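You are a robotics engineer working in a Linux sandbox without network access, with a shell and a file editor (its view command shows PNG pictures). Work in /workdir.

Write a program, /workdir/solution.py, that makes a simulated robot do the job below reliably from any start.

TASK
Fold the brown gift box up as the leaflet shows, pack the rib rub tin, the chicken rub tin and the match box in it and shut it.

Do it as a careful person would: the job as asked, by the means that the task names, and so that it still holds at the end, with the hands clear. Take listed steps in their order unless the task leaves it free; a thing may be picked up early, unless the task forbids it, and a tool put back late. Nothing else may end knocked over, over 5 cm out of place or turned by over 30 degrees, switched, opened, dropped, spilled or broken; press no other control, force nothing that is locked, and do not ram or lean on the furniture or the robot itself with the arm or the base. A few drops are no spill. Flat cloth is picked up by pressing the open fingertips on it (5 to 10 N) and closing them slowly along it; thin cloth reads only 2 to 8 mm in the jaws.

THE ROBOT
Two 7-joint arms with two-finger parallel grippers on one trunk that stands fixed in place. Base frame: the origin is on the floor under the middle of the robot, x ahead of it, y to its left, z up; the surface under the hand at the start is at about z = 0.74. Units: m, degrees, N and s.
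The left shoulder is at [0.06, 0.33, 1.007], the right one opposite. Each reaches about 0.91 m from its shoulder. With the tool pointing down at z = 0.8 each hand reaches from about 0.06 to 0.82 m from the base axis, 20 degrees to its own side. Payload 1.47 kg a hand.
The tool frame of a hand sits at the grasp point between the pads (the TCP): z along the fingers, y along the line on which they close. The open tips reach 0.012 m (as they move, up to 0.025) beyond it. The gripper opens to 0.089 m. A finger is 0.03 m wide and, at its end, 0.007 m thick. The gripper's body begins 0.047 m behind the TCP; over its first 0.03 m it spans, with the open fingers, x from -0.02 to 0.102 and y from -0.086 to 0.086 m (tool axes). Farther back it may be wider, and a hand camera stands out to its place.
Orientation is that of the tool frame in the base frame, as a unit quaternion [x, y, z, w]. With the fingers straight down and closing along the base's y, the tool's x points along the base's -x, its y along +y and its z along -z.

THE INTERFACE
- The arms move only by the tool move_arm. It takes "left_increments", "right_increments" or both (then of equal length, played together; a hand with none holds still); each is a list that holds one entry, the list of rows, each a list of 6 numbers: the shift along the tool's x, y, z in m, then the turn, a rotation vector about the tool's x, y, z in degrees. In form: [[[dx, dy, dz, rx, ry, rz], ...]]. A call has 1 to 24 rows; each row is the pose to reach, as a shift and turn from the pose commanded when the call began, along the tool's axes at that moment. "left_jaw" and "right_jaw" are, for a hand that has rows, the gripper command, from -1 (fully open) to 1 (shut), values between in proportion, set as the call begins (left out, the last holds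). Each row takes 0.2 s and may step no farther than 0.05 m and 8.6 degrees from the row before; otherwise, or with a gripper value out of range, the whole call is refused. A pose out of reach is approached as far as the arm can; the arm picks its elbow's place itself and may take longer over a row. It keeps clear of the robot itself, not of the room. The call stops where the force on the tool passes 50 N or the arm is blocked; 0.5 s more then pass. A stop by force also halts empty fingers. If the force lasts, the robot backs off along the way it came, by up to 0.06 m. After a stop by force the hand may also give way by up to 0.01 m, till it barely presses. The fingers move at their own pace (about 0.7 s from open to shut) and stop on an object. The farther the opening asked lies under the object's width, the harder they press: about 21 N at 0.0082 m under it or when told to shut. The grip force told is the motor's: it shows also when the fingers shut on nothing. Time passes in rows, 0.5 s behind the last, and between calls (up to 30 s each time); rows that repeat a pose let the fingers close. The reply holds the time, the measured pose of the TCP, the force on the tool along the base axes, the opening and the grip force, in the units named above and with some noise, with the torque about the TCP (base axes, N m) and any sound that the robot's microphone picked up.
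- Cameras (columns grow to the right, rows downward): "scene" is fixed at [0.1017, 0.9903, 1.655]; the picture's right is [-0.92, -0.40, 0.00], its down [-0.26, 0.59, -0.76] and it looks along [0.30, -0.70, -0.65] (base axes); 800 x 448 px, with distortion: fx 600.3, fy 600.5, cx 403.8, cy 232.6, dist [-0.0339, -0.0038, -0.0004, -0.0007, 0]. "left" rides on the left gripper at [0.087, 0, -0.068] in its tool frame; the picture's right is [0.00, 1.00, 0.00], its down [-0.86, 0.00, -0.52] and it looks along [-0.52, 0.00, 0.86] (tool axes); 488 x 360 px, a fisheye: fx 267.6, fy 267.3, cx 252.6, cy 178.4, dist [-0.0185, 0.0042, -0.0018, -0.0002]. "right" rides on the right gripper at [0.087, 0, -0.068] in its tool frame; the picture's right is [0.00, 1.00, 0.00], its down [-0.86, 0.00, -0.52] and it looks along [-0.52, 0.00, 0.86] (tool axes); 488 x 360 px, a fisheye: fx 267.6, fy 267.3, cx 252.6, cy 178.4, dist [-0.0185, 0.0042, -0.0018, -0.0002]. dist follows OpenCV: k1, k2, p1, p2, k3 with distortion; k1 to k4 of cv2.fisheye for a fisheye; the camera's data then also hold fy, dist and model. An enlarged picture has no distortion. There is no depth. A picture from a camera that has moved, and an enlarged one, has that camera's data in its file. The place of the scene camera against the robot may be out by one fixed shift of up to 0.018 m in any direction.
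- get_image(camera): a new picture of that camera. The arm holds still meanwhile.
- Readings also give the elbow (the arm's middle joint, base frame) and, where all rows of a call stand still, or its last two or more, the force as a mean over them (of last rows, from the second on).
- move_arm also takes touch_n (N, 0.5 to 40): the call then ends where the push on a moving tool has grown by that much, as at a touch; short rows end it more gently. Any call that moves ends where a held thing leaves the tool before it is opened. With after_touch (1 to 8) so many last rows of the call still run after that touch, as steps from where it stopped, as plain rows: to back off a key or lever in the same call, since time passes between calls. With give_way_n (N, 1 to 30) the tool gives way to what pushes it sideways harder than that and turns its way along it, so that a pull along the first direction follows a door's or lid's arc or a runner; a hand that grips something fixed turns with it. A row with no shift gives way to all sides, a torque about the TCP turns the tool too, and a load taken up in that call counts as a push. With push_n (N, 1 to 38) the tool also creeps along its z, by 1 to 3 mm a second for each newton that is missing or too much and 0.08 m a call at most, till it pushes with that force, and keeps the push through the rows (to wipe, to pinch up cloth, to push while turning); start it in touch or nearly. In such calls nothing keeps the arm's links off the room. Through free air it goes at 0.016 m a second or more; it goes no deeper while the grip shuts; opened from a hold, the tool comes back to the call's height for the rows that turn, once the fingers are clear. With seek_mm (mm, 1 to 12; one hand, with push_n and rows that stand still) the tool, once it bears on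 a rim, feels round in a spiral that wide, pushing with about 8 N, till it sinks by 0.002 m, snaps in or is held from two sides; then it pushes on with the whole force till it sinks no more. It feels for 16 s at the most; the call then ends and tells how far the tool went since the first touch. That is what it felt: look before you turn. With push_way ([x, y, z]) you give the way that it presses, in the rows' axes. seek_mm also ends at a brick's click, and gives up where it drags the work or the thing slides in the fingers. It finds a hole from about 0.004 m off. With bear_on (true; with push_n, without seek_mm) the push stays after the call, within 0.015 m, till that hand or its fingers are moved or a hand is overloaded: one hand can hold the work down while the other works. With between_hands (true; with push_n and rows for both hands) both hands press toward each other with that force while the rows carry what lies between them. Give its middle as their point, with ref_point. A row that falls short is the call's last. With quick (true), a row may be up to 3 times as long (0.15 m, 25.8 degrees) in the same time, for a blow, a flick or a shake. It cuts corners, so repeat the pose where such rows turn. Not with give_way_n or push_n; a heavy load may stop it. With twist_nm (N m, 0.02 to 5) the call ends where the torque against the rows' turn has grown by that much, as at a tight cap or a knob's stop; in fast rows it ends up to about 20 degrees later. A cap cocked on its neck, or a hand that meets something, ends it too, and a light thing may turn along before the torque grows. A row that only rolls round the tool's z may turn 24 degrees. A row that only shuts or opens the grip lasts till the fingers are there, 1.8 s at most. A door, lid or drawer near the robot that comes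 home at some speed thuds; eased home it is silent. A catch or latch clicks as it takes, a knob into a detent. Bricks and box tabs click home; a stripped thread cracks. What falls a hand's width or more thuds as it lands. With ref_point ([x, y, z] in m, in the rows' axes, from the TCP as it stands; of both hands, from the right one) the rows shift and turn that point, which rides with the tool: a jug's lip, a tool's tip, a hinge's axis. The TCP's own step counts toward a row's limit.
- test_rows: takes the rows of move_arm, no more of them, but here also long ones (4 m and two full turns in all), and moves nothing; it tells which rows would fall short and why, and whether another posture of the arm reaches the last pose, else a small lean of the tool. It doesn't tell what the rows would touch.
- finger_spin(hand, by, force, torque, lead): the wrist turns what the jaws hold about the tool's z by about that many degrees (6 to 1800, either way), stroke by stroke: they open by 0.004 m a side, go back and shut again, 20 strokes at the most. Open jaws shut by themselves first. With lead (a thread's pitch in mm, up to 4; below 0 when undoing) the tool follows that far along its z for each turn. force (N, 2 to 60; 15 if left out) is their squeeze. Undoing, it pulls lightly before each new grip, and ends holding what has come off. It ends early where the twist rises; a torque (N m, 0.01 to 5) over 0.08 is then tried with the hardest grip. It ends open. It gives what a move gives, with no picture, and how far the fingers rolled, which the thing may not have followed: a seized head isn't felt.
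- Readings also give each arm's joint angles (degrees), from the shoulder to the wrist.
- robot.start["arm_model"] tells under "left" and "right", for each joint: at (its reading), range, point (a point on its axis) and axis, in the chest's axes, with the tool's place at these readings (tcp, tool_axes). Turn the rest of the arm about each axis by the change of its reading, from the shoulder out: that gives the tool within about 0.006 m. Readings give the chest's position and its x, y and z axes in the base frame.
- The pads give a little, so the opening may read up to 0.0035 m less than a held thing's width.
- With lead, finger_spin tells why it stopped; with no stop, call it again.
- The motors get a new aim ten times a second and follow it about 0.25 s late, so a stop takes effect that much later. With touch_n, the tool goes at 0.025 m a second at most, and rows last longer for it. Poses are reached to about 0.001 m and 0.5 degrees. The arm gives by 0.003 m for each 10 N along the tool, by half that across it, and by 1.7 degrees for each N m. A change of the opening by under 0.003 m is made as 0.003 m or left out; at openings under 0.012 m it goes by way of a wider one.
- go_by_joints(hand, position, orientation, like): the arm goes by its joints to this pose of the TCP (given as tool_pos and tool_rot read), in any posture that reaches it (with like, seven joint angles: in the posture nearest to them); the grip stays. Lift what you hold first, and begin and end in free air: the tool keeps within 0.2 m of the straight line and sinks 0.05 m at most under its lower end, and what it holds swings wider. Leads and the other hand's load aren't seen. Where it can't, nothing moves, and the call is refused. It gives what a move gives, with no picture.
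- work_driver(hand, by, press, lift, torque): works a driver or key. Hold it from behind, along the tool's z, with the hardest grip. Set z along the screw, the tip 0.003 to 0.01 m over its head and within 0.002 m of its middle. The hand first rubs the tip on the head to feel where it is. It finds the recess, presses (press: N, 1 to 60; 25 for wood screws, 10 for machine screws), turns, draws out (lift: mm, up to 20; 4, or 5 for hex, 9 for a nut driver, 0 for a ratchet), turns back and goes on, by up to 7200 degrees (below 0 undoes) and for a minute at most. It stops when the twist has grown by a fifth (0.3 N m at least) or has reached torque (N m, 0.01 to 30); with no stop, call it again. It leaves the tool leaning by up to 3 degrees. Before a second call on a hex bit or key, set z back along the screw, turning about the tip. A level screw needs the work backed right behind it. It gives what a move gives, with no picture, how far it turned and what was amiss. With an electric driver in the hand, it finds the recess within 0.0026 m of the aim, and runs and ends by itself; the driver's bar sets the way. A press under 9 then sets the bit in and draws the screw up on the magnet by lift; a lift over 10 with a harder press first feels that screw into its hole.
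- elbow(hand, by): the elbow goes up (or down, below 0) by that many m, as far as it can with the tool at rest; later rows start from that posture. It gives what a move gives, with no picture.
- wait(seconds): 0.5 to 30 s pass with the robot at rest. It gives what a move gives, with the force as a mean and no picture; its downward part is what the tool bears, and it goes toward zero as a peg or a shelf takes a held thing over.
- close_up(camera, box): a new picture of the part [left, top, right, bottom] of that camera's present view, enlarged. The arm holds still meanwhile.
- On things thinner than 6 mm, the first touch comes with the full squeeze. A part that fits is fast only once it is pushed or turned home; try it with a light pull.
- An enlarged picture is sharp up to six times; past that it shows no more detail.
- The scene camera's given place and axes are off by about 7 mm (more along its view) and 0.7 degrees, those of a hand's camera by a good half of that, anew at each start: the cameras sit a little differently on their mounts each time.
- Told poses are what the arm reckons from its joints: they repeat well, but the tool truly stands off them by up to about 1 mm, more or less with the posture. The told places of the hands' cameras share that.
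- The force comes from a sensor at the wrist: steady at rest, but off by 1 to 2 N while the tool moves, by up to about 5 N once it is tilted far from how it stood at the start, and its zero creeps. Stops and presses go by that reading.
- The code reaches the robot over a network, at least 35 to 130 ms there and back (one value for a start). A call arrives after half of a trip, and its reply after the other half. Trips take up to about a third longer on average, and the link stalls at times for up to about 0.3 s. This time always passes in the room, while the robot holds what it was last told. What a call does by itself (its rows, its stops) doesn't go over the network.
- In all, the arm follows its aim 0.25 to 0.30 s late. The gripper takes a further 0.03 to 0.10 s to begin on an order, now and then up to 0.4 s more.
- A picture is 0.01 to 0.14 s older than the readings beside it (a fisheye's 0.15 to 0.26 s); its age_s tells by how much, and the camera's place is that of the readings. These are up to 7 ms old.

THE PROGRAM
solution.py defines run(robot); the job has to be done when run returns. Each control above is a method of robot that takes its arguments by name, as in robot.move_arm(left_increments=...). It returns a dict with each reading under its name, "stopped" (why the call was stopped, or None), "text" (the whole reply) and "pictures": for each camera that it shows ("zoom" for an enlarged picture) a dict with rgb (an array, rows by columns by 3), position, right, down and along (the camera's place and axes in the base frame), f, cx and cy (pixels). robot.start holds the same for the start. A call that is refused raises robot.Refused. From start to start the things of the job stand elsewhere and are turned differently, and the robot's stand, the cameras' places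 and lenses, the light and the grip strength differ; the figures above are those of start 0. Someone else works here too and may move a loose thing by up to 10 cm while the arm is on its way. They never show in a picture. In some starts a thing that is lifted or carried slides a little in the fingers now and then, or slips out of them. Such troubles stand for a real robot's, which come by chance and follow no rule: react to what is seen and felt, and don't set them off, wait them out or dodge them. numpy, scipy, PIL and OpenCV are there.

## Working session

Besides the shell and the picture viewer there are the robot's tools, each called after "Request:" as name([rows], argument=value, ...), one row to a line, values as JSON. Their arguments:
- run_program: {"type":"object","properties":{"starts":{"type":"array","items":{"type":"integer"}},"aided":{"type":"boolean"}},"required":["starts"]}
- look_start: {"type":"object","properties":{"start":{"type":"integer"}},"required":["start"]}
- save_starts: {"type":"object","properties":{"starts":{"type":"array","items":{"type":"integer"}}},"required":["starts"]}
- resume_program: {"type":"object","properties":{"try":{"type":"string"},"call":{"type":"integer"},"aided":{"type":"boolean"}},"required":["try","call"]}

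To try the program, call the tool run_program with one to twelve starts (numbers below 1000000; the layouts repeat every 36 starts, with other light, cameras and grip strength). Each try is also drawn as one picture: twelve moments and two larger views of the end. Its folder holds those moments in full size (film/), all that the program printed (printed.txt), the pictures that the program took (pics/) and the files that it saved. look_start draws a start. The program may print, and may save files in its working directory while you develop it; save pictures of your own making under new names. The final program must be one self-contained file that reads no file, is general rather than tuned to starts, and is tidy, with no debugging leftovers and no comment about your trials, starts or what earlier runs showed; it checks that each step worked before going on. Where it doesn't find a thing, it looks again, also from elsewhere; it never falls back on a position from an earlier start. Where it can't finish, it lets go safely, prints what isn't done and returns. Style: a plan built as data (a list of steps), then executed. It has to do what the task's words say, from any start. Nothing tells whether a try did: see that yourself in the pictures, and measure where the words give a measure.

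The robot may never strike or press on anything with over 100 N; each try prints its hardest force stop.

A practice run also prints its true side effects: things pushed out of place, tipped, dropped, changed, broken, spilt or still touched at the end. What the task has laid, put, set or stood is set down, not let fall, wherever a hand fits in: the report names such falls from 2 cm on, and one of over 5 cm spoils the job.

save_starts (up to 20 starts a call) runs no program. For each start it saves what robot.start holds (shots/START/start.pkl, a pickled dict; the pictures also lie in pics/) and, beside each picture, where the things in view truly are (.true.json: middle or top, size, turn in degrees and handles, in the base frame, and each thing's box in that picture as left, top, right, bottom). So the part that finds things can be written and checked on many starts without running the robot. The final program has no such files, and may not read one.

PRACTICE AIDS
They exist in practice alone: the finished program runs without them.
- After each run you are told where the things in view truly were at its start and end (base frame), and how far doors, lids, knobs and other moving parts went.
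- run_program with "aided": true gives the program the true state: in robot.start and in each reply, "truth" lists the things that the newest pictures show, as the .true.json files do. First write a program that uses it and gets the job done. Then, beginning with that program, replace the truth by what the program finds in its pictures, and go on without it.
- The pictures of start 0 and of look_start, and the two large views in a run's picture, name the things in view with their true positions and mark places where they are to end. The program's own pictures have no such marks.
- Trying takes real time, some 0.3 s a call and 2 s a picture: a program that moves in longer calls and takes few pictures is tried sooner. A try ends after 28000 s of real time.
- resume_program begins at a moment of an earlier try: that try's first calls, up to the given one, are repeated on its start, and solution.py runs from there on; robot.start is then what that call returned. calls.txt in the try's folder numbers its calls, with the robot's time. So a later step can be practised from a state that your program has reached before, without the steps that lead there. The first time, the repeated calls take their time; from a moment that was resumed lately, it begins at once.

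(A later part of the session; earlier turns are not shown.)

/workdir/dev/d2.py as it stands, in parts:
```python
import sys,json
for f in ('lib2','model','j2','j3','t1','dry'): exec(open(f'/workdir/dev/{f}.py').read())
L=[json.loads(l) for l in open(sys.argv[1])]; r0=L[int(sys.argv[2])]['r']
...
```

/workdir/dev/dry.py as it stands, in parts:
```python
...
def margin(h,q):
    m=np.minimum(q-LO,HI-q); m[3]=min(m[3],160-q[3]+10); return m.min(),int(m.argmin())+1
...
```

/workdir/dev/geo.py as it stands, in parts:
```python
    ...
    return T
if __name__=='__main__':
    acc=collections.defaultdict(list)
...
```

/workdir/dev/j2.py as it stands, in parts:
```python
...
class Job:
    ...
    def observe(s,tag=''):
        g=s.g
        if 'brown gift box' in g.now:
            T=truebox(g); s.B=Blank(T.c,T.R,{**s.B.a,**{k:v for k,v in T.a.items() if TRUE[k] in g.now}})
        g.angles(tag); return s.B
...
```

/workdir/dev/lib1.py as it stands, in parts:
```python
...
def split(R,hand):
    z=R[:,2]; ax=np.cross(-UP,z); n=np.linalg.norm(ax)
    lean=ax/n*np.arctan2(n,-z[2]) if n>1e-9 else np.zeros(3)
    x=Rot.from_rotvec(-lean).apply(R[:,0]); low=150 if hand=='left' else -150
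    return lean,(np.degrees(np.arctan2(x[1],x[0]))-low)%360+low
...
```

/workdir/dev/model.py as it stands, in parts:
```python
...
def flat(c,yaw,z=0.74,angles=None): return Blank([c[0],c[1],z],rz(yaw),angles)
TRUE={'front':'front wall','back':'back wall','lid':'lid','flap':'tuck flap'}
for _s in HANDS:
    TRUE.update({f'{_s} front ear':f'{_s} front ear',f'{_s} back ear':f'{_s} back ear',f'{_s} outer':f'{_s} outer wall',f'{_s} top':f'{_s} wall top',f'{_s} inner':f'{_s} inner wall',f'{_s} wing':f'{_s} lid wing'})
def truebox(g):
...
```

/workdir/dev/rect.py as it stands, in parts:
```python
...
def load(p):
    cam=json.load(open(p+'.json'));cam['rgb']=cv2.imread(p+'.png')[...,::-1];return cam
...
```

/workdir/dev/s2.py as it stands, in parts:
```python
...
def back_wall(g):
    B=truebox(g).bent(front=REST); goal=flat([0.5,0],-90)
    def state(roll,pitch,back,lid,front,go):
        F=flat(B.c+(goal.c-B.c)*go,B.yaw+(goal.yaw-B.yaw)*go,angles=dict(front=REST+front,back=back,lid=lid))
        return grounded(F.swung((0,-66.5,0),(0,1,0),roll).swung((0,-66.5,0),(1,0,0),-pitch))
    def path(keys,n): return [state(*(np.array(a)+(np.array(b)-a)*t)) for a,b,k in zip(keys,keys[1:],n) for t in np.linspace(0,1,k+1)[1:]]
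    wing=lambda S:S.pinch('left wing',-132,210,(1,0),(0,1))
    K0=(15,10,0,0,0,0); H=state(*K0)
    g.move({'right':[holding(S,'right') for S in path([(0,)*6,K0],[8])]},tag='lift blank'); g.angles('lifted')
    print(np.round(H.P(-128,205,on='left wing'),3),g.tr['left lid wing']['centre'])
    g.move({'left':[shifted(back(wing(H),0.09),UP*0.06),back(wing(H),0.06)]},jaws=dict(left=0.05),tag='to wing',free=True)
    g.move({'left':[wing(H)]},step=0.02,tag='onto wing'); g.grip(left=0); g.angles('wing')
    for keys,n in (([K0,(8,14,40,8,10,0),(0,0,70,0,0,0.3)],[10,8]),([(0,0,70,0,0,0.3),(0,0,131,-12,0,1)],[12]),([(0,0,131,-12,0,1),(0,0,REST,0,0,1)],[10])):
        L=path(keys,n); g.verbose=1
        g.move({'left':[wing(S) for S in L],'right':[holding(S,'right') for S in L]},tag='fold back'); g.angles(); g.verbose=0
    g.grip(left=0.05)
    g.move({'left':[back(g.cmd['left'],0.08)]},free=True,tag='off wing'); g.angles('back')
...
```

View /tmp/a.png

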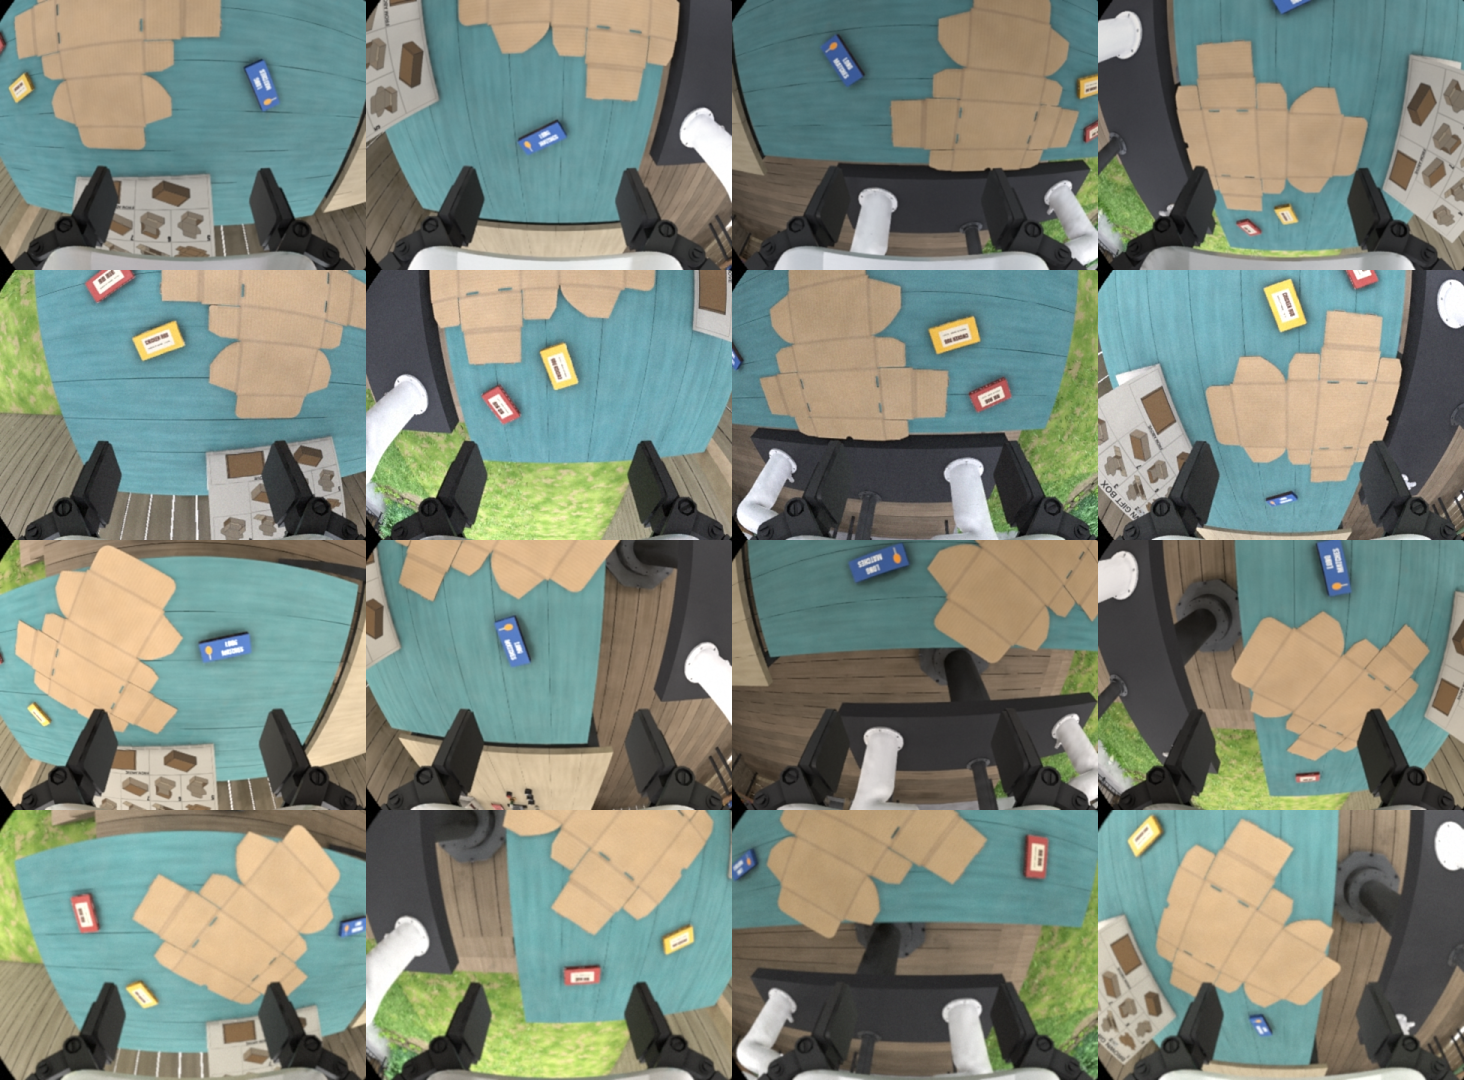

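```bash
cd /workdir; cat > src/p1_base.py <<'E'
"""Folds the gift box as its leaflet shows, packs the two tins and the match box in it and shuts it.

The work is the list PLAN at the end of this file. Places in the room are in metres in the robot's
base frame; places on the box are in millimetres in the frame of its floor; angles are in degrees.
"""
from collections import namedtuple
from itertools import product

import cv2
import numpy as np
from scipy.spatial.transform import Rotation

TABLE = 0.74
UP = np.array([0.0, 0.0, 1.0])
HANDS = ('left', 'right')
SIDE = {'left': -1, 'right': 1}
OTHER = {'left': 'right', 'right': 'left'}
WIDE = 0.0889


class Failed(Exception):
    """A step did not come out as it should."""


def require(condition, otherwise):
    if not condition:
        raise Failed(otherwise)


# ---------------------------------------------------------------- geometry

def sin(angle):
    return np.sin(np.radians(angle))


def cos(angle):
    return np.cos(np.radians(angle))


def wrap(angle, period=360):
    return (angle + period / 2) % period - period / 2


def unit(vector):
    vector = np.asarray(vector, float)
    return vector / np.linalg.norm(vector)


def rot(axis, angle):
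    return cv2.Rodrigues(unit(axis) * np.radians(angle))[0]


def pointing(z, x):
    """The tool's axes with the fingers along z and the camera on the side of x."""
    z = unit(z)
    x = unit(x - z * (z @ x))
    return np.column_stack([x, np.cross(z, x), z])


def down(bearing):
    """Fingers straight down, the camera at this bearing from them."""
    return pointing(-UP, np.array([cos(bearing), sin(bearing), 0]))


def steps(first, last, size):
    return np.linspace(first, last, int(np.ceil(abs(last - first) / size)) + 1)[1:]


def tween(keys, counts):
    """Values that lead from key to key, so many of them for each stretch."""
    keys = np.array(keys, float)
    return [a + (b - a) * i / n for a, b, n in zip(keys, keys[1:], counts) for i in range(1, n + 1)]


class Pose(namedtuple('Pose', 'p R')):
    """Place and axes of a tool."""

    def shifted(self, by):
        return Pose(self.p + np.asarray(by), self.R)

    def back(self, by):
        return self.shifted(-by * self.R[:, 2])

    def at_least(self, height):
        return self.shifted(UP * max(0, TABLE + height - self.p[2]))

    def toward(self, other, share):
        turn = Rotation.from_matrix(self.R.T @ other.R).as_rotvec()
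        return Pose(self.p + (other.p - self.p) * share, self.R @ cv2.Rodrigues(turn * share)[0])

    def gap(self, other):
        turn = Rotation.from_matrix(self.R.T @ other.R).magnitude()
        return np.linalg.norm(other.p - self.p), np.degrees(turn)


def tip(point, R, opening=0.0, aside=0.0):
    """The pose that puts the fingertips' middle, or a spot aside of it along tool y, at a point."""
    swing = (opening / 2 - 0.009) / 0.055
    beyond = 0.055 * np.sqrt(1 - swing ** 2) - 0.0299
    return Pose(point - R @ np.array([0, aside, beyond]), R)


def pad(point, R, opening, way, behind=0.0):
    """The pose that puts the pad's end of the finger lying toward `way` at a point."""
    return tip(point, R, opening, np.sign(R[:, 1] @ way) * (opening / 2 + behind))
E
cat > src/p2_model.py <<'E'


# ---------------------------------------------------------------- the things

class Plate:
    """A flat part: its outline, sampled densely, its thickness and the crease that it hangs on."""

    def __init__(self, outline, thickness, parent=None, crease=(0, 0), axis=(1, 0)):
        self.outline = np.array(outline, float) / 1000
        self.thickness = thickness / 1000
        self.parent = parent
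        self.crease = np.array([*crease, thickness / 2]) / 1000
        self.axis = np.array([*axis, 0.0])
        points, tangents = [], []
        for a, b in zip(self.outline, np.roll(self.outline, -1, axis=0)):
            count = int(np.linalg.norm(b - a) / 0.007) + 1
            points += [[*(a + (b - a) * (i + 0.5) / count), 0] for i in range(count)]
            tangents += [[*unit(b - a), 0]] * count
        self.points, self.tangents = np.array(points), np.array(tangents)


CARD = 2.8


def gift_box():
    """The blank lying flat: x to the right, y toward the lid, z up, the origin under the floor."""
    def both(half):
        return half + [(-x, y) for x, y in reversed(half)]

    plates = {
        'floor': Plate(both([(108.2, -66.5), (108.2, 66.5)]), CARD),
        'front': Plate(both([(4, -130.5), (7, -132.5), (10, -139.5), (104.8, -139.5), (104.8, -66.5)]),
                       CARD, 'floor', (0, -66.5), (-1, 0)),
        'back': Plate(both([(104.8, 66.5), (104.8, 139.7)]), CARD, 'floor', (0, 66.5)),
        'lid': Plate(both([(97, 139.7), (97, 269)]), CARD, 'back', (0, 139.7)),
        'flap': Plate(both([(92, 269), (92, 315), (89.3, 325.5), (82, 332.8), (72, 335.5)]), CARD, 'lid', (0, 269)),
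    }
    ear = [(104.8, 68.5), (165.5, 68.5), (165.5, 122), (142, 134), (104.8, 137)]
    sides = {
        'front ear': ('front', [(x, -y) for x, y in ear]),
        'back ear': ('back', ear),
        'outer': ('floor', [(108.2, -66.5), (181.3, -66.5), (181.3, 66.5), (108.2, 66.5)]),
        'top': ('{} outer', [(181.3, -63), (188.1, -63), (188.1, 63), (181.3, 63)]),
        'inner': ('{} top', [(188.1, -63), (260, -61), (260, -48), (263, -46), (263, -24), (260, -22),
                             (260, 22), (263, 24), (263, 46), (260, 48), (260, 61), (188.1, 63)]),
        'wing': ('lid', [(97, 141), (112, 143), (128, 150), (143, 163), (154, 179), (159, 195), (159, 237), (97, 262)]),
    }
    for (side, k), (name, (parent, outline)) in product(SIDE.items(), sides.items()):
        plates[f'{side} {name}'] = Plate([(k * x, y) for x, y in outline], CARD, parent.format(side),
                                         (k * outline[0][0], 0), (0, -k))
    return plates


class Thing:
    """Plates joined by creases: where the first one lies and how far each crease is bent."""

    def __init__(self, plates, c, R, angles=()):
        self.plates, self.c, self.R, self.angles = plates, np.array(c, float), R, dict(angles)
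        self.frames = {}

    @property
    def yaw(self):
        return np.degrees(np.arctan2(self.R[1, 0], self.R[0, 0]))

    def angle(self, name):
        return self.angles.get(name, 0)

    def bent(self, angles=(), **more):
        return Thing(self.plates, self.c, self.R, {**self.angles, **dict(angles), **more})

    def moved(self, by):
        return Thing(self.plates, self.c + by, self.R, self.angles)

    def laid(self, place, yaw):
        """The same thing, level on the table."""
        return Thing(self.plates, [place[0], place[1], TABLE], rot(UP, yaw), self.angles)

    def swung(self, point, axis, angle):
        turn, pivot = rot(self.V(*axis), angle), self.P(*point)
        return Thing(self.plates, pivot + turn @ (self.c - pivot), turn @ self.R, self.angles)

    def grounded(self):
        return self.moved(UP * (TABLE - self.rim()[0][:, 2].min()))

    def frame(self, name):
        if name is None:
            return self.R, self.c
        if name not in self.frames:
            plate = self.plates[name]
            R, c = self.frame(plate.parent)
            turn = rot(plate.axis, self.angle(name))
            self.frames[name] = R @ turn, c + R @ (plate.crease - turn @ plate.crease)
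        return self.frames[name]

    def P(self, x, y, z=CARD / 2, on=None):
        """A point of a plate, given in millimetres as on the flat blank, in the room."""
        R, c = self.frame(on)
        return c + R @ np.array([x, y, z]) / 1000

    def V(self, x, y, z, on=None):
        """A direction that rides on a plate, in the room."""
        return self.frame(on)[0] @ np.array([x, y, z], float)

    def local(self, point):
        return self.R.T @ (point - self.c) * 1000

    def rim(self):
        """Points round all plates on their lower and upper faces, and the outline's direction there."""
        parts = []
        for name, plate in self.plates.items():
            R, c = self.frame(name)
            lower = plate.points @ R.T + c
            parts.append([lower, lower + R[:, 2] * plate.thickness, plate.tangents @ R.T])
        return np.concatenate(parts, axis=1)

    def rings(self, rim):
        """Splits values that belong to the rim's points by plate."""
        return np.split(rim, np.cumsum([len(plate.points) for plate in self.plates.values()])[:-1])

    def pinch(self, on, x, y, inward, camera):
        """The pose that holds a plate by its faces, with the fingertips at (x, y)."""
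        return tip(self.P(x, y, on=on), pointing(self.V(*inward, 0, on), self.V(*camera, 0, on)), 0.003)


def block(length, width, height):
    corners = [(length * i / 2, width * j / 2) for i, j in ((-1, -1), (1, -1), (1, 1), (-1, 1))]
    return Thing({'body': Plate(corners, height)}, [0, 0, TABLE], np.eye(3))


BLANK = Thing(gift_box(), [0, 0, TABLE], np.eye(3))
Item = namedtuple('Item', 'colour length width height')
ITEMS = {
    'rib rub tin': Item('red', 94, 54, 16),
    'chicken rub tin': Item('yellow', 94, 54, 16),
    'match box': Item('blue', 110, 46, 16),
}
E
cat > src/p3_see.py <<'E'


# ---------------------------------------------------------------- seeing

# Colours as logarithms of red and of blue over green, counted from the table's colour.
TONES = {'table': (0, 0), 'card': (0.53, -0.25), 'red': (1.0, -0.05), 'yellow': (0.5, -0.68),
         'blue': (0.02, 0.41), 'grey': (0.38, -0.03), 'green': (0.15, -0.6)}
CELL = 0.004
GRID = np.stack(np.meshgrid(np.arange(0, 1.2, CELL), np.arange(-0.8, 0.8, CELL), [TABLE], indexing='ij'), -1)[:, :, 0]
Fit = namedtuple('Fit', 'thing found share doubt')


def sample(image, pixels, how=cv2.INTER_LINEAR):
    return cv2.remap(image, pixels.astype(np.float32), None, how)


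def cell_of(points):
    """Points of the room as (column, row) of the table map."""
    return np.round((points - GRID[0, 0])[..., 1::-1] / CELL).astype(np.int32)


def footprint(thing, margin=0.0):
    """The cells of the table map that a thing covers, grown by a margin."""
    cells = np.zeros(GRID.shape[:2], np.uint8)
    for ring in thing.rings(cell_of(thing.rim()[0])):
        cv2.fillPoly(cells, [ring], 1)
    return clearance(cells) <= margin


def clearance(cells):
    """For each cell of the table map, how far the nearest of the given cells is."""
    return cv2.distanceTransform((cells == 0).astype(np.uint8), cv2.DIST_L2, 5) * CELL


class View:
    """A picture from a hand's fisheye camera."""

    def __init__(self, hand, picture, mount):
        self.hand, self.picture, self.mount = hand, picture, mount
        self.rgb = cv2.GaussianBlur(picture['rgb'].astype(np.float32), (0, 0), 0.6)
        logs = np.log(self.rgb + 4)
        tone = logs[..., ::2] - logs[..., 1:2]
        teal = (np.abs(tone - (-0.38, 0.03)) < 0.18).all(-1) & (self.rgb[..., 1] > 50)
        tone -= np.median(tone[teal], axis=0) if teal.sum() > 2000 else (-0.38, 0.03)
        offs = {name: np.linalg.norm(tone - centre, axis=-1) for name, centre in TONES.items()}
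        nearest = np.minimum.reduce(list(offs.values()))
        lit = self.rgb.max(-1) > 30
        self.masks = {name: ((off == nearest) & (off < 0.3) & lit).astype(np.uint8) for name, off in offs.items()}
        self.masks['other'] = 1 - self.masks['table']

    def camera(self):
        """The camera's place and axes, corrected for how it sits on its mount."""
        axes = np.column_stack([self.picture[axis] for axis in ('right', 'down', 'along')])
        return self.picture['position'] + axes @ self.mount[:3], axes @ cv2.Rodrigues(self.mount[3:])[0]

    def project(self, points):
        eye, axes = self.camera()
        ray = (points - eye) @ axes
        radius = np.hypot(ray[..., 0], ray[..., 1]) + 1e-12
        angle = np.minimum(np.arctan2(radius, ray[..., 2]), 1.6)
        angle = angle * np.polyval([*self.picture['dist'][::-1], 1], angle ** 2)
        focus = np.array([self.picture['f'], self.picture['fy']])
        return ray[..., :2] * (angle / radius)[..., None] * focus + (self.picture['cx'], self.picture['cy'])

    def shows(self, pixels):
        return ((pixels > 4) & (pixels < np.array(self.rgb.shape[1::-1]) - 5)).all(-1)

    def outline(self, thing):
        """Where a thing's outline would lie: which points of its rim, on which face, facing which way."""
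        lower, upper, tangents = thing.rim()
        faces = np.array([self.project(lower), self.project(upper)])
        cover = np.zeros(self.rgb.shape[:2], np.uint8)
        for face in faces:
            for ring in thing.rings(np.round(face * 16).astype(np.int32)):
                cv2.fillPoly(cover, [ring], 1, shift=4)
        along = self.project(lower + tangents * 1e-3) - faces[0]
        normals = along[:, ::-1] * (1, -1) / (np.linalg.norm(along, axis=1, keepdims=True) + 1e-9)
        index, normals = np.tile(np.arange(len(lower)), 2), np.vstack([normals, -normals])
        face = (((faces[1] - faces[0])[index] * normals).sum(1) > 0).astype(int)
        pixels = faces[face, index]
        probes = pixels[:, None] + normals[:, None] * np.array([-3, 2.5, 4])[:, None]
        keep = (sample(cover, probes, cv2.INTER_NEAREST) == (1, 0, 0)).all(1) & self.shows(pixels)
        return face[keep], index[keep], pixels[keep], normals[keep]

    def borders(self, pixels, normals, reach, inner):
        """How far along each normal the nearest change from `inner` to table lies (nan for none)."""
        if not len(pixels):
            return np.zeros(0)
        run = np.arange(-reach - 3, reach + 3.1, 0.5)
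        line = pixels[:, None] + normals[:, None] * run[:, None]
        rgb = sample(self.rgb, line)
        inside, middle, outside = rgb[:, :-12], rgb[:, 6:-6], rgb[:, 12:]
        level = ((middle - (inside + outside) / 2) * (inside - outside)).sum(-1)
        fits = (sample(self.masks[inner], line[:, :-12], cv2.INTER_NEAREST)
                & sample(self.masks['table'], line[:, 12:], cv2.INTER_NEAREST)
                & self.shows(line[:, 6:-6]) & (np.linalg.norm(inside - outside, axis=-1) > 20))
        crossing = (fits[:, :-1] & fits[:, 1:]).astype(bool) & (level[:, :-1] >= 0) & (level[:, 1:] < 0)
        at = run[6:-7] + 0.5 * level[:, :-1] / np.maximum(level[:, :-1] - level[:, 1:], 1e-6)
        at = np.where(crossing, at, np.inf)
        nearest = at[np.arange(len(at)), np.abs(at).argmin(1)]
        return np.where(np.isfinite(nearest), nearest, np.nan)


def fit(views, guess, inner, bends=(), slack=(0.02, 10), reaches=(24, 16, 10, 6, 4, 3, 3), calibrate=False):
    """Moves and bends a thing until its outline lies on the borders with the table in the views.

    `slack` says how far it may have shifted and turned, `bends` how far each crease may be off.
    With `calibrate` the cameras' places on their mounts are adjusted too.
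    """
    bends = dict(bends)
    mounts = list({view.hand: view.mount for view in views}.values()) if calibrate else []
    spread = np.array([slack[0], slack[0], slack[1], 0.5, *bends.values(), *([0.004] * 3 + [0.008] * 3) * len(mounts)])

    def state(x):
        x = x * spread
        for mount, values in zip(mounts, x[4 + len(bends):].reshape(-1, 6)):
            mount[:] = values
        angles = {name: guess.angle(name) + by for name, by in zip(bends, x[4:])}
        return Thing(guess.plates, guess.c + [x[0], x[1], 0], rot(UP, x[2]) @ guess.R, {**guess.angles, **angles})

    def across(x, outlines):
        rim = state(x).rim()
        return np.concatenate([(view.project(rim[face, index]) * normals).sum(1) + x[3] * spread[3]
                               for view, (face, index, _, normals) in zip(views, outlines)])

    x = np.zeros(len(spread))
    for reach in reaches:
        thing = state(x)
        outlines = [view.outline(thing) for view in views]
        errors = np.concatenate([view.borders(*outline[2:], reach, inner) for view, outline in zip(views, outlines)])
        seen = np.isfinite(errors)
        errors, now = errors[seen] - x[3] * spread[3], across(x, outlines)
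        slopes = np.column_stack([(across(x + step, outlines) - now)[seen] for step in np.eye(len(x)) * 0.01]) / 0.01
        change = np.zeros(len(x))
        for _ in range(4):
            weights = (1 + ((errors - slopes @ change) / (reach / 3)) ** 2) ** -2 / max(1, reach / 4) ** 2
            normal = slopes.T @ (slopes * weights[:, None]) + np.eye(len(x))
            change = np.linalg.solve(normal, slopes.T @ (errors * weights) - x)
        x = x + change
    found = int((np.abs(errors - slopes @ change) < 1.5).sum())
    doubt = np.sqrt(np.diag(np.linalg.inv(normal))) * spread
    return Fit(state(x), found, found / max(len(seen), 1), dict(zip(['x', 'y', 'yaw', 'blur', *bends], doubt)))


def table_map(views, colour, height=0.0):
    """For each cell of the table, in what share of the views that see it plainly it has this colour."""
    votes, voters = np.zeros(GRID.shape[:2]), np.zeros(GRID.shape[:2])
    for view in views:
        pixels = view.project(GRID + UP * height)
        plain = sum(mask for name, mask in view.masks.items() if name not in ('grey', 'other'))
        nearness = np.linalg.norm(GRID - view.camera()[0], axis=-1) ** -3
        votes += sample(view.masks[colour], pixels, cv2.INTER_NEAREST) * nearness
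        voters += sample(plain, pixels, cv2.INTER_NEAREST) * nearness
    return votes / np.maximum(voters, 1e-6)


def find_edge(views):
    """The x of the table's near edge."""
    table = cv2.medianBlur((table_map(views, 'table') > 0.5).astype(np.uint8), 5)[:, np.abs(GRID[0, :, 1]) < 0.55]
    require(table.any(0).mean() > 0.3, 'the table is not in view')
    edge = np.percentile(table.argmax(0)[table.any(0)], 30) * CELL
    found = []
    for view in views:
        if view.camera()[0][0] > edge + 0.05:
            line = np.array([(edge, y, TABLE) for y in np.arange(-0.4, 0.4, 0.005)])
            pixels = view.project(line)
            inward = (view.project(line + (0.001, 0, 0)) - pixels) / 0.001
            scale = np.linalg.norm(inward, axis=1)
            found += list(edge + view.borders(pixels, inward / scale[:, None], 8, 'other') / scale)
    require(np.isfinite(found).sum() > 20, "the table's edge is not in view")
    return float(np.nanmedian(found))


def find_blank(views, edge):
    """Searches the whole table for the flat blank."""
    score = (table_map(views, 'card') - table_map(views, 'table')) * (GRID[..., 0] > edge)
    score = cv2.resize(score.astype(np.float32), None, fx=0.5, fy=0.5, interpolation=cv2.INTER_AREA)
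    middle = GRID[GRID.shape[0] // 2, GRID.shape[1] // 2]
    best = []
    for yaw in range(0, 360, 5):
        flat = BLANK.laid(middle, yaw)
        pattern = (2.0 * footprint(flat) - footprint(flat, 0.03))[::2, ::2]
        match = cv2.filter2D(score, -1, pattern.astype(np.float32), borderType=cv2.BORDER_CONSTANT)
        row, column = np.unravel_index(match.argmax(), match.shape)
        best.append((match.max(), yaw, GRID[2 * row, 2 * column]))
    _, yaw, place = max(best, key=lambda entry: entry[0])
    return BLANK.laid(place, yaw)


def find_item(views, name, region):
    """Looks for an item within a region of the table map; gives None if it is not there."""
    item = ITEMS[name]
    cells = ((table_map(views, item.colour, item.height / 1000) > 0.4) & region).astype(np.uint8)
    cells = cv2.morphologyEx(cells, cv2.MORPH_CLOSE, np.ones((5, 5)))
    patches = [cv2.convexHull(c) for c in cv2.findContours(cells, cv2.RETR_EXTERNAL, cv2.CHAIN_APPROX_NONE)[0]]
    size = item.length * item.width * 1e-6 / CELL ** 2
    fits = []
    for patch in patches:
        if 0.3 < cv2.contourArea(patch) / size < 2:
            (column, row), (across, along), angle = cv2.minAreaRect(patch)
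            place = GRID[0, 0] + np.array([row, column, 0]) * CELL
            for yaw in (-angle, 90 - angle):
                guess = block(*item[1:]).laid(place, yaw)
                fits.append(fit(views, guess, 'other', slack=(0.01, 10), reaches=(12, 8, 5, 3, 3)))
    best = max(fits, key=lambda result: result.found, default=None)
    return best.thing if best and best.found >= 15 and best.share > 0.35 else None
E
cat > dev/off1.py <<'E'
import sys,json,glob,time
for f in ('p1_base','p2_model','p3_see'): exec(open(f'/workdir/src/{f}.py').read())
np.set_printoptions(precision=1,suppress=True,linewidth=200)
def loadpic(p):
    d={k:(np.array(v) if isinstance(v,list) else v) for k,v in json.load(open(p[:-4]+'.json')).items()}; d['rgb']=np.ascontiguousarray(cv2.imread(p)[...,::-1]); return d
def truth(n):
    T={}
    for c in ('scene','left','right'):
        d=json.load(open(f'/workdir/shots/{n}/pics/000_{c}.true.json'))
        for t in (d if isinstance(d,list) else d['things']): T[t['name']]=t
    return T
def trueblank(T):
    P=[];Q=[]
    for k,t in T.items():
        nm=k.replace('brown gift box ','')
        nm={'front wall':'front','back wall':'back','tuck flap':'flap'}.get(nm,nm.replace(' outer wall',' outer').replace(' inner wall',' inner').replace(' wall top',' top').replace(' lid wing',' wing'))
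        if nm in BLANK.plates and 'pivot' in t and nm.endswith(('outer','inner','top','front','back','lid','flap')): P.append(BLANK.plates[nm].crease[:2]); Q.append(t['pivot'][:2])
    P.append([0,0]);Q.append(T['brown gift box']['centre'][:2]); P=np.array(P);Q=np.array(Q); a=P-P.mean(0); b=Q-Q.mean(0)
    yaw=np.degrees(np.arctan2((a[:,0]*b[:,1]-a[:,1]*b[:,0]).sum(),(a*b).sum())); c=Q.mean(0)-rot(UP,yaw)[:2,:2]@P.mean(0)
    return BLANK.laid(c,yaw)
def survey(n):
    M={h:np.zeros(6) for h in HANDS}
    return [View(p.split('_')[-1][:-4],loadpic(p),M[p.split('_')[-1][:-4]]) for p in sorted(glob.glob(f'/workdir/runs/033_start{n}/pics/*t.png'))[2:]],M
if __name__=='__main__':
  for n in [int(a) for a in sys.argv[1:]] or [0,2,3,10,18,19,23,28,29,30,33,34]:
    t0=time.time(); V,M=survey(n); T=truth(n); TB=trueblank(T); e0=find_edge(V); G=find_blank(V,e0); t1=time.time()
    F=fit(V,G,'card',calibrate=True); t2=time.time(); e=find_edge(V)
    err=lambda B:np.r_[(B.c-TB.c)[:2]*1000,wrap(B.yaw-TB.yaw)]
    print(n,f'edge {e:.4f} guess',err(G),'fit',err(F.thing),F.found,f'{F.share:.2f}',*[np.r_[M[h][:3]*1000,np.degrees(M[h][3:])] for h in HANDS],end=' ')
    for k in ITEMS:
        I=find_item(V,k,GRID[...,0]>e); print(np.r_[(I.c-T[k]['centre'])[:2]*1000,wrap(I.yaw-T[k]['yaw'],180)] if I else None,end=' ')
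    print(f'{t1-t0:.1f} {t2-t1:.1f} {time.time()-t2:.1f}s')
E
python3 dev/off1.py
```

```text
0 edge 0.2708 guess [-3.  -6.   0.2] fit [ 0.4 -0.5  0. ] 1477 0.82 [-2.   2.9  7.7  0.4 -0.3  0.1] [-3.5 -0.8 -8.5  0.1 -0.1 -0.1] [ 0.6 -0.5 -0. ] [ 1.1 -0.1  0.6] [-0.3 -0.5  0.5] 1.0 0.2 0.4s
2 edge 0.3210 guess [-7.4 -7.5  2.2] fit [-1.4 -0.1  0. ] 1439 0.80 [ 1.2  4.  -0.1 -0.2  0.1  0. ] [ 1.4 -2.   4.3 -0.4  0.4 -0.1] [0.1 3.8 0. ] [-3.3  3.5 -0. ] [-0.8 -1.   0.3] 1.0 0.2 0.4s
3 edge 0.3206 guess [ 1.7 -5.   2. ] fit [0.2 0.1 0.1] 1312 0.70 [2.4 0.6 5.2 0.  0.3 0.1] [ 0.9  3.6 -6.2 -0.4 -0.   0.1] [0.9 0.9 0.5] [0.4 2.9 0.3] [-0.8  0.5 -0.3] 0.8 0.2 0.4s
10 edge 0.3709 guess [ 4.4 -0.2  0.6] fit [-0.3  1.1  0.3] 1391 0.78 [ 4.7 -1.1  5.7 -0.2 -0.2  0.2] [ 4.2 -3.3  2.4 -0.1  0.3 -0.3] [ 3.1  2.  -0.2] [0.1 1.8 0.3] [-0.6 -1.3 -0.3] 0.8 0.2 0.4s
18 edge 0.3719 guess [ 2.1  1.8 -1.3] fit [1.2 0.5 0. ] 1259 0.68 [ 2.3  1.5  4.7 -0.5 -0.4  0.5] [-0.7 -1.5 -5.3  0.1  0.   0. ] [ 1.   0.1 -0.6] [-1.6 -1.   0.6] [-0.5 -1.3  1. ] 0.9 0.2 0.4s
19 edge 0.4200 guess [ 3.  -4.4 -1.1] fit [-0.5  0.4  0.1] 1292 0.69 [ 5.8 -0.9  2.8  0.4 -0.6  0.4] [-0.2 -3.2  4.9  0.1 -0.2  0. ] [-0.3  0.1 -0.3] [-0.5 -0.2 -0.3] [-2.1 -1.9  0.1] 0.8 0.2 0.4s
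23 edge 0.2219 guess [ 1.  -3.8 -1.7] fit [0.3 1.  0.3] 1622 0.85 [ 0.9 -0.   3.3  0.  -0.2 -0.3] [ 0.6 -2.3 -0.7 -0.1 -0.  -0.5] [3.4 2.7 0.2] [ 0.3  2.8 -0.1] [-0.5 -0.4  0.9] 0.8 0.2 0.4s
28 edge 0.2201 guess [-2.4 -5.1  0.9] fit [-0.4  0.5 -0.1] 1534 0.85 [ 1.5 -1.7  7.   0.2 -0.2 -0.4] [-0.8  1.9 -7.2 -0.2  0.2 -0. ] [-0.5 -0.3 -0.4] [ 0.3 -0.1 -0.2] [ 0.7 -0.4 -0.5] 0.9 0.2 0.5s
29 edge 0.2219 guess [ 0.6 -3.9  0.4] fit [ 0.7 -0.7  0.1] 1380 0.73 [ 5.4  0.4 -6.6  0.5  0.  -0.6] [-0.4 -1.6  2.8 -0.2 -0.1  0.1] [1.2 0.7 0. ] [0.7 0.4 0.2] [ 1.3 -2.5  0.3] 0.9 0.2 0.4s
30 edge 0.2194 guess [ 3.2  0.9 -2.3] fit [-1.2 -0.7  0.3] 1506 0.80 [ 4.7  1.   7.6 -0.  -0.2  0.3] [-1.3 -5.1  1.5  0.   0.2 -0.4] [ 1.2 -0.8  0.5] [ 0.4 -2.1  0.5] [-2.3  1.  -0.1] 0.8 0.2 0.4s
33 edge 0.3709 guess [0.8 0.5 0.2] fit [ 1.2  1.1 -0.3] 1203 0.65 [-3.3 -1.4  4.   0.4 -0.5  0.4] [ 0.2 -2.7 -0.8 -0.1  0.1  0.1] [-0.7  1.2 -0.6] [-1.2 -0.5  0. ] [-0.1 -1.   0.8] 0.8 0.2 0.4s
34 edge 0.2202 guess [-0.7 -3.9  0.5] fit [-0.4  0.1 -0. ] 1429 0.78 [ 1.3 -0.5 -3.8 -0.3 -0.1  0. ] [-1.9  4.1 -9.5  0.2 -0.2  0.2] [-0.5 -0.   0. ] [-0.8 -0.3 -0.4] [-0.4  1.1 -0.4] 0.8 0.2 0.4s
```

```bash
cd /workdir; cat > /tmp/res.py <<'E'
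import sys; sys.path.insert(0,'/workdir/dev')
from off1 import *
from collections import defaultdict
names=[];edges=[]
for nm,p in BLANK.plates.items():
    k=0
    for i,(a,b) in enumerate(zip(p.outline,np.roll(p.outline,-1,0))):
        c=int(np.linalg.norm(b-a)/0.007)+1; edges+=[(nm,tuple(np.round(a*1000,1).tolist()),tuple(np.round(b*1000,1).tolist()))]*c
acc=defaultdict(list); maps=[]
for n in [0,2,3,10,18,19,23,28,29,30,33,34]:
    V,M=survey(n); e=find_edge(V); F=fit(V,find_blank(V,e),'card',calibrate=True); B=F.thing; rim=B.rim()
    for v in V:
        face,idx,px,nr=v.outline(B); d=v.borders(px,nr,4,'card'); P=rim[face,idx]; out=np.cross(rim[2][idx],UP)
        sc=np.abs(((v.project(P+out*1e-3)-px)*nr).sum(1))
        for i,dd,s in zip(idx,d,sc):
            if np.isfinite(dd) and s>0.45: acc[edges[i]].append(dd/s)
    t=table_map(V,'table'); c=table_map(V,'card'); m=np.dstack([t,t*0.7+c*0.5,c]); m[int(e/CELL)]=1
    m[int((e+0.5)/CELL),::4]=1; maps.append(cv2.putText((m[::-1,::-1]*255).clip(0,255).astype(np.uint8).copy(),f'{n} {e:.2f}',(5,290),0,0.6,(255,255,255)))
for k,v in acc.items():
    if len(v)>15: print(k,len(v),f'{np.median(v):.2f}')
cv2.imwrite('/tmp/a.png',np.vstack([np.hstack(maps[i:i+4]) for i in (0,4,8)]))
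E
python3 /tmp/res.py | grep -v "'left" 
```

```text
('front', (4.0, -130.5), (7.0, -132.5)) 33 -0.59
('front', (7.0, -132.5), (10.0, -139.5)) 72 -1.41
('front', (10.0, -139.5), (104.8, -139.5)) 390 0.04
('front', (-104.8, -139.5), (-10.0, -139.5)) 398 0.02
('front', (-10.0, -139.5), (-7.0, -132.5)) 68 -1.48
('front', (-7.0, -132.5), (-4.0, -130.5)) 30 -0.83
('front', (-4.0, -130.5), (4.0, -130.5)) 59 -1.21
('right outer', (108.2, -66.5), (181.3, -66.5)) 77 1.22
('right top', (181.3, -63.0), (188.1, -63.0)) 40 0.87
('right top', (188.1, 63.0), (181.3, 63.0)) 50 0.57
('right inner', (260.0, 22.0), (263.0, 24.0)) 30 -1.37
('right wing', (128.0, 150.0), (143.0, 163.0)) 171 -4.42
('right wing', (143.0, 163.0), (154.0, 179.0)) 150 -4.46
('right front ear', (142.0, -134.0), (104.8, -137.0)) 145 0.84
('lid', (97.0, 139.7), (97.0, 269.0)) 39 0.30
('lid', (97.0, 269.0), (-97.0, 269.0)) 17 -0.21
('flap', (92.0, 269.0), (92.0, 315.0)) 259 0.05
('flap', (92.0, 315.0), (89.3, 325.5)) 60 -0.00
('flap', (89.3, 325.5), (82.0, 332.8)) 58 -0.32
('flap', (82.0, 332.8), (72.0, 335.5)) 58 -0.19
('flap', (72.0, 335.5), (-72.0, 335.5)) 501 -0.07
('right back ear', (165.5, 68.5), (165.5, 122.0)) 333 1.26
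('right back ear', (165.5, 122.0), (142.0, 134.0)) 197 0.26
('right back ear', (142.0, 134.0), (104.8, 137.0)) 243 0.20
('right outer', (181.3, 66.5), (108.2, 66.5)) 94 0.79
('right inner', (260.0, 61.0), (188.1, 63.0)) 521 -0.20
('right wing', (112.0, 143.0), (128.0, 150.0)) 148 -2.95
('right wing', (154.0, 179.0), (159.0, 195.0)) 116 -2.18
('right wing', (159.0, 195.0), (159.0, 237.0)) 203 1.48
('right wing', (159.0, 237.0), (97.0, 262.0)) 365 1.61
('right front ear', (165.5, -68.5), (165.5, -122.0)) 241 1.28
('lid', (-97.0, 269.0), (-97.0, 139.7)) 32 0.07
('flap', (-89.3, 325.5), (-92.0, 315.0)) 55 -0.24
('flap', (-92.0, 315.0), (-92.0, 269.0)) 233 -0.23
('right inner', (188.1, -63.0), (260.0, -61.0)) 320 0.32
('right inner', (260.0, -22.0), (260.0, 22.0)) 190 -0.97
('right inner', (263.0, 24.0), (263.0, 46.0)) 110 -2.68
('right inner', (263.0, 46.0), (260.0, 48.0)) 34 -0.72
('right inner', (260.0, 48.0), (260.0, 61.0)) 63 -1.02
('right front ear', (165.5, -122.0), (142.0, -134.0)) 84 0.66
('flap', (-72.0, 335.5), (-82.0, 332.8)) 38 -0.54
('flap', (-82.0, 332.8), (-89.3, 325.5)) 40 -0.62
('right inner', (260.0, -61.0), (260.0, -48.0)) 42 -0.86
('right inner', (260.0, -48.0), (263.0, -46.0)) 20 -1.30
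('right inner', (263.0, -46.0), (263.0, -24.0)) 90 -2.71
('right inner', (263.0, -24.0), (260.0, -22.0)) 26 -0.98
```

View /tmp/a.png

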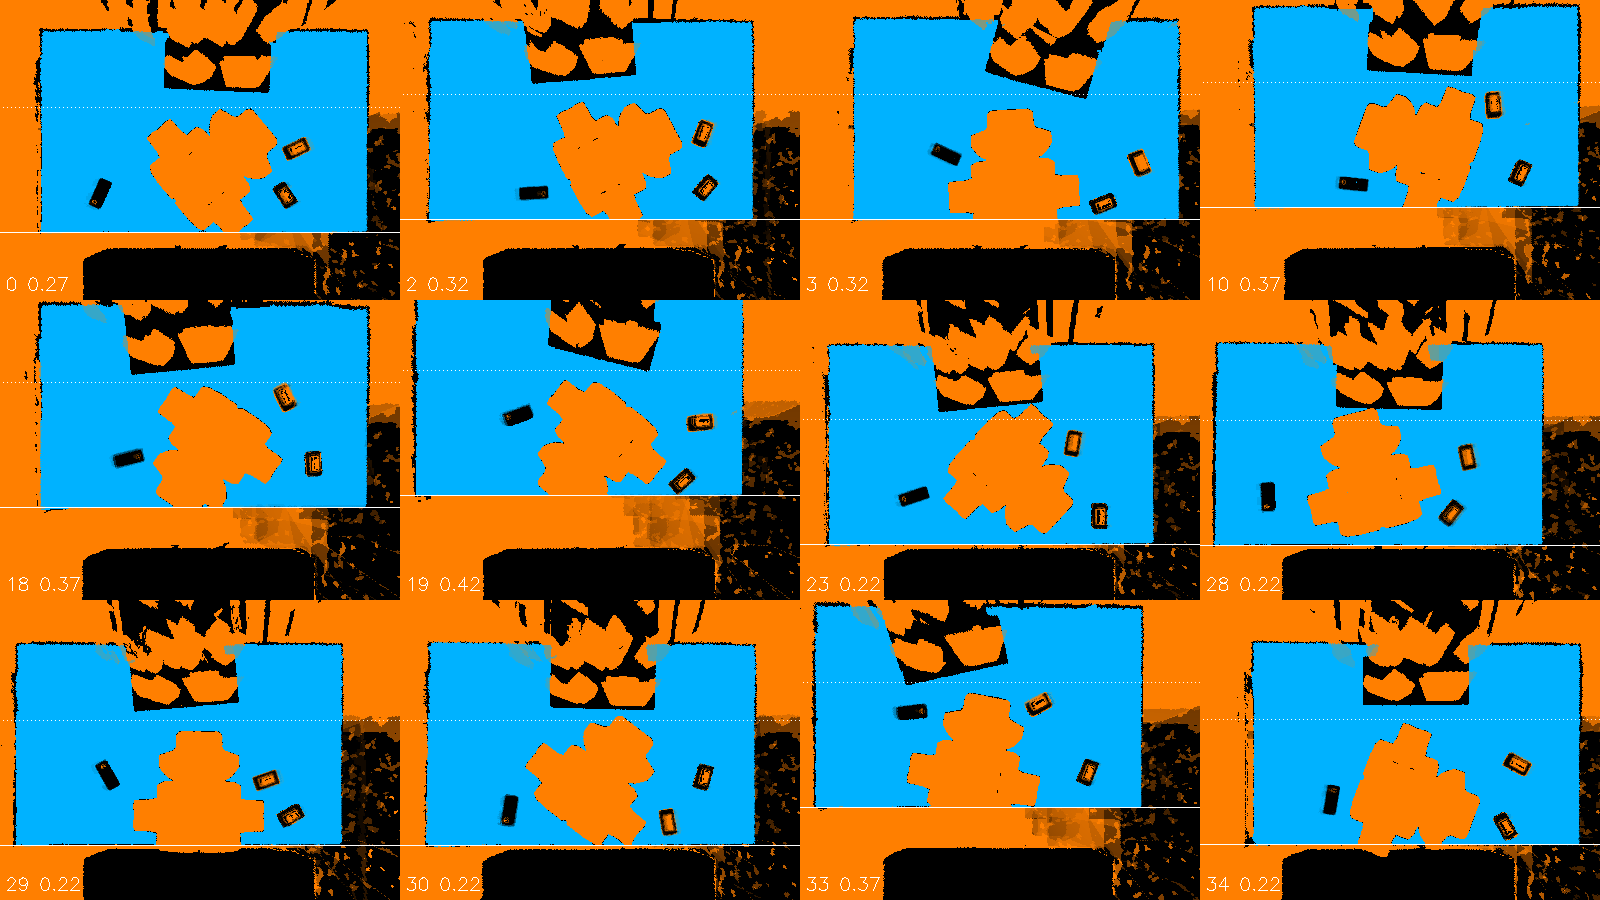

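```bash
cd /workdir; cat > /tmp/res2.py <<'E'
import sys; sys.path.insert(0,'/workdir/dev')
from off1 import *
X,Y=np.meshgrid(np.arange(80,275,0.25),np.arange(-150,345,0.25)); num=np.zeros(X.shape); den=np.zeros(X.shape)
for n in [0,2,3,10,18,19,23,28,29,30,33,34]:
    V,M=survey(n); e=find_edge(V); B=fit(V,find_blank(V,e),'card',calibrate=True).thing
    for v in V:
        u=v.rgb[...,0]-v.rgb[...,1:].mean(-1); a=np.median(u[v.masks['card']>0]); b=np.median(u[v.masks['table']>0]); u=((u-b)/(a-b)).clip(0,1).astype(np.float32)
        ok=cv2.erode(cv2.morphologyEx(v.masks['card']|v.masks['table'],cv2.MORPH_CLOSE,np.ones((5,5))),np.ones((3,3)))
        for k in (1,-1):
            P=B.c+np.dstack([k*X,Y,X*0+1.4])/1000@B.R.T; px=v.project(P); d=P-v.camera()[0]
            w=sample(ok,px,cv2.INTER_NEAREST)*(np.linalg.norm(d,axis=-1)<0.46)*(P[...,0]>e+0.005); num+=w*sample(u,px); den+=w
m=num/np.maximum(den,1); c=max(cv2.findContours((m>0.5).astype(np.uint8),cv2.RETR_EXTERNAL,cv2.CHAIN_APPROX_NONE)[0],key=len)
p=cv2.approxPolyDP(c,2.0,True)[:,0]; print([(float(80+x*.25),float(-150+y*.25)) for x,y in p])
E
python3 /tmp/res2.py
```

```text
[(99.5, -140.25), (80.0, -140.25), (80.0, 333.5), (86.5, 328.75), (89.5, 324.75), (91.75, 319.5), (93.0, 312.0), (93.0, 273.25), (97.25, 268.5), (99.25, 263.5), (104.0, 260.5), (156.75, 241.75), (160.0, 239.5), (161.25, 236.0), (161.25, 199.0), (159.0, 192.75), (151.25, 180.5), (142.75, 169.25), (131.0, 156.75), (119.25, 148.0), (106.5, 142.0), (106.0, 140.0), (108.0, 138.25), (111.0, 137.5), (142.0, 135.0), (149.75, 131.5), (166.25, 122.0), (167.5, 119.75), (168.0, 115.25), (168.0, 77.0), (166.25, 70.75), (167.5, 69.0), (179.75, 68.0), (184.5, 64.75), (187.25, 64.0), (255.75, 61.25), (257.75, 60.5), (259.5, 58.25), (260.25, 50.0), (262.5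, 43.75), (262.5, 26.0), (260.0, 18.0), (260.25, -18.75), (262.75, -27.0), (262.75, -43.75), (260.5, -50.0), (260.0, -57.5), (259.0, -59.75), (257.5, -61.0), (253.5, -61.75), (187.75, -64.25), (184.25, -65.25), (180.0, -68.25), (168.0, -69.25), (166.5, -71.0), (168.0, -77.25), (168.0, -117.25), (166.5, -122.0), (163.75, -124.25), (142.5, -135.25), (110.25, -137.75)]
```

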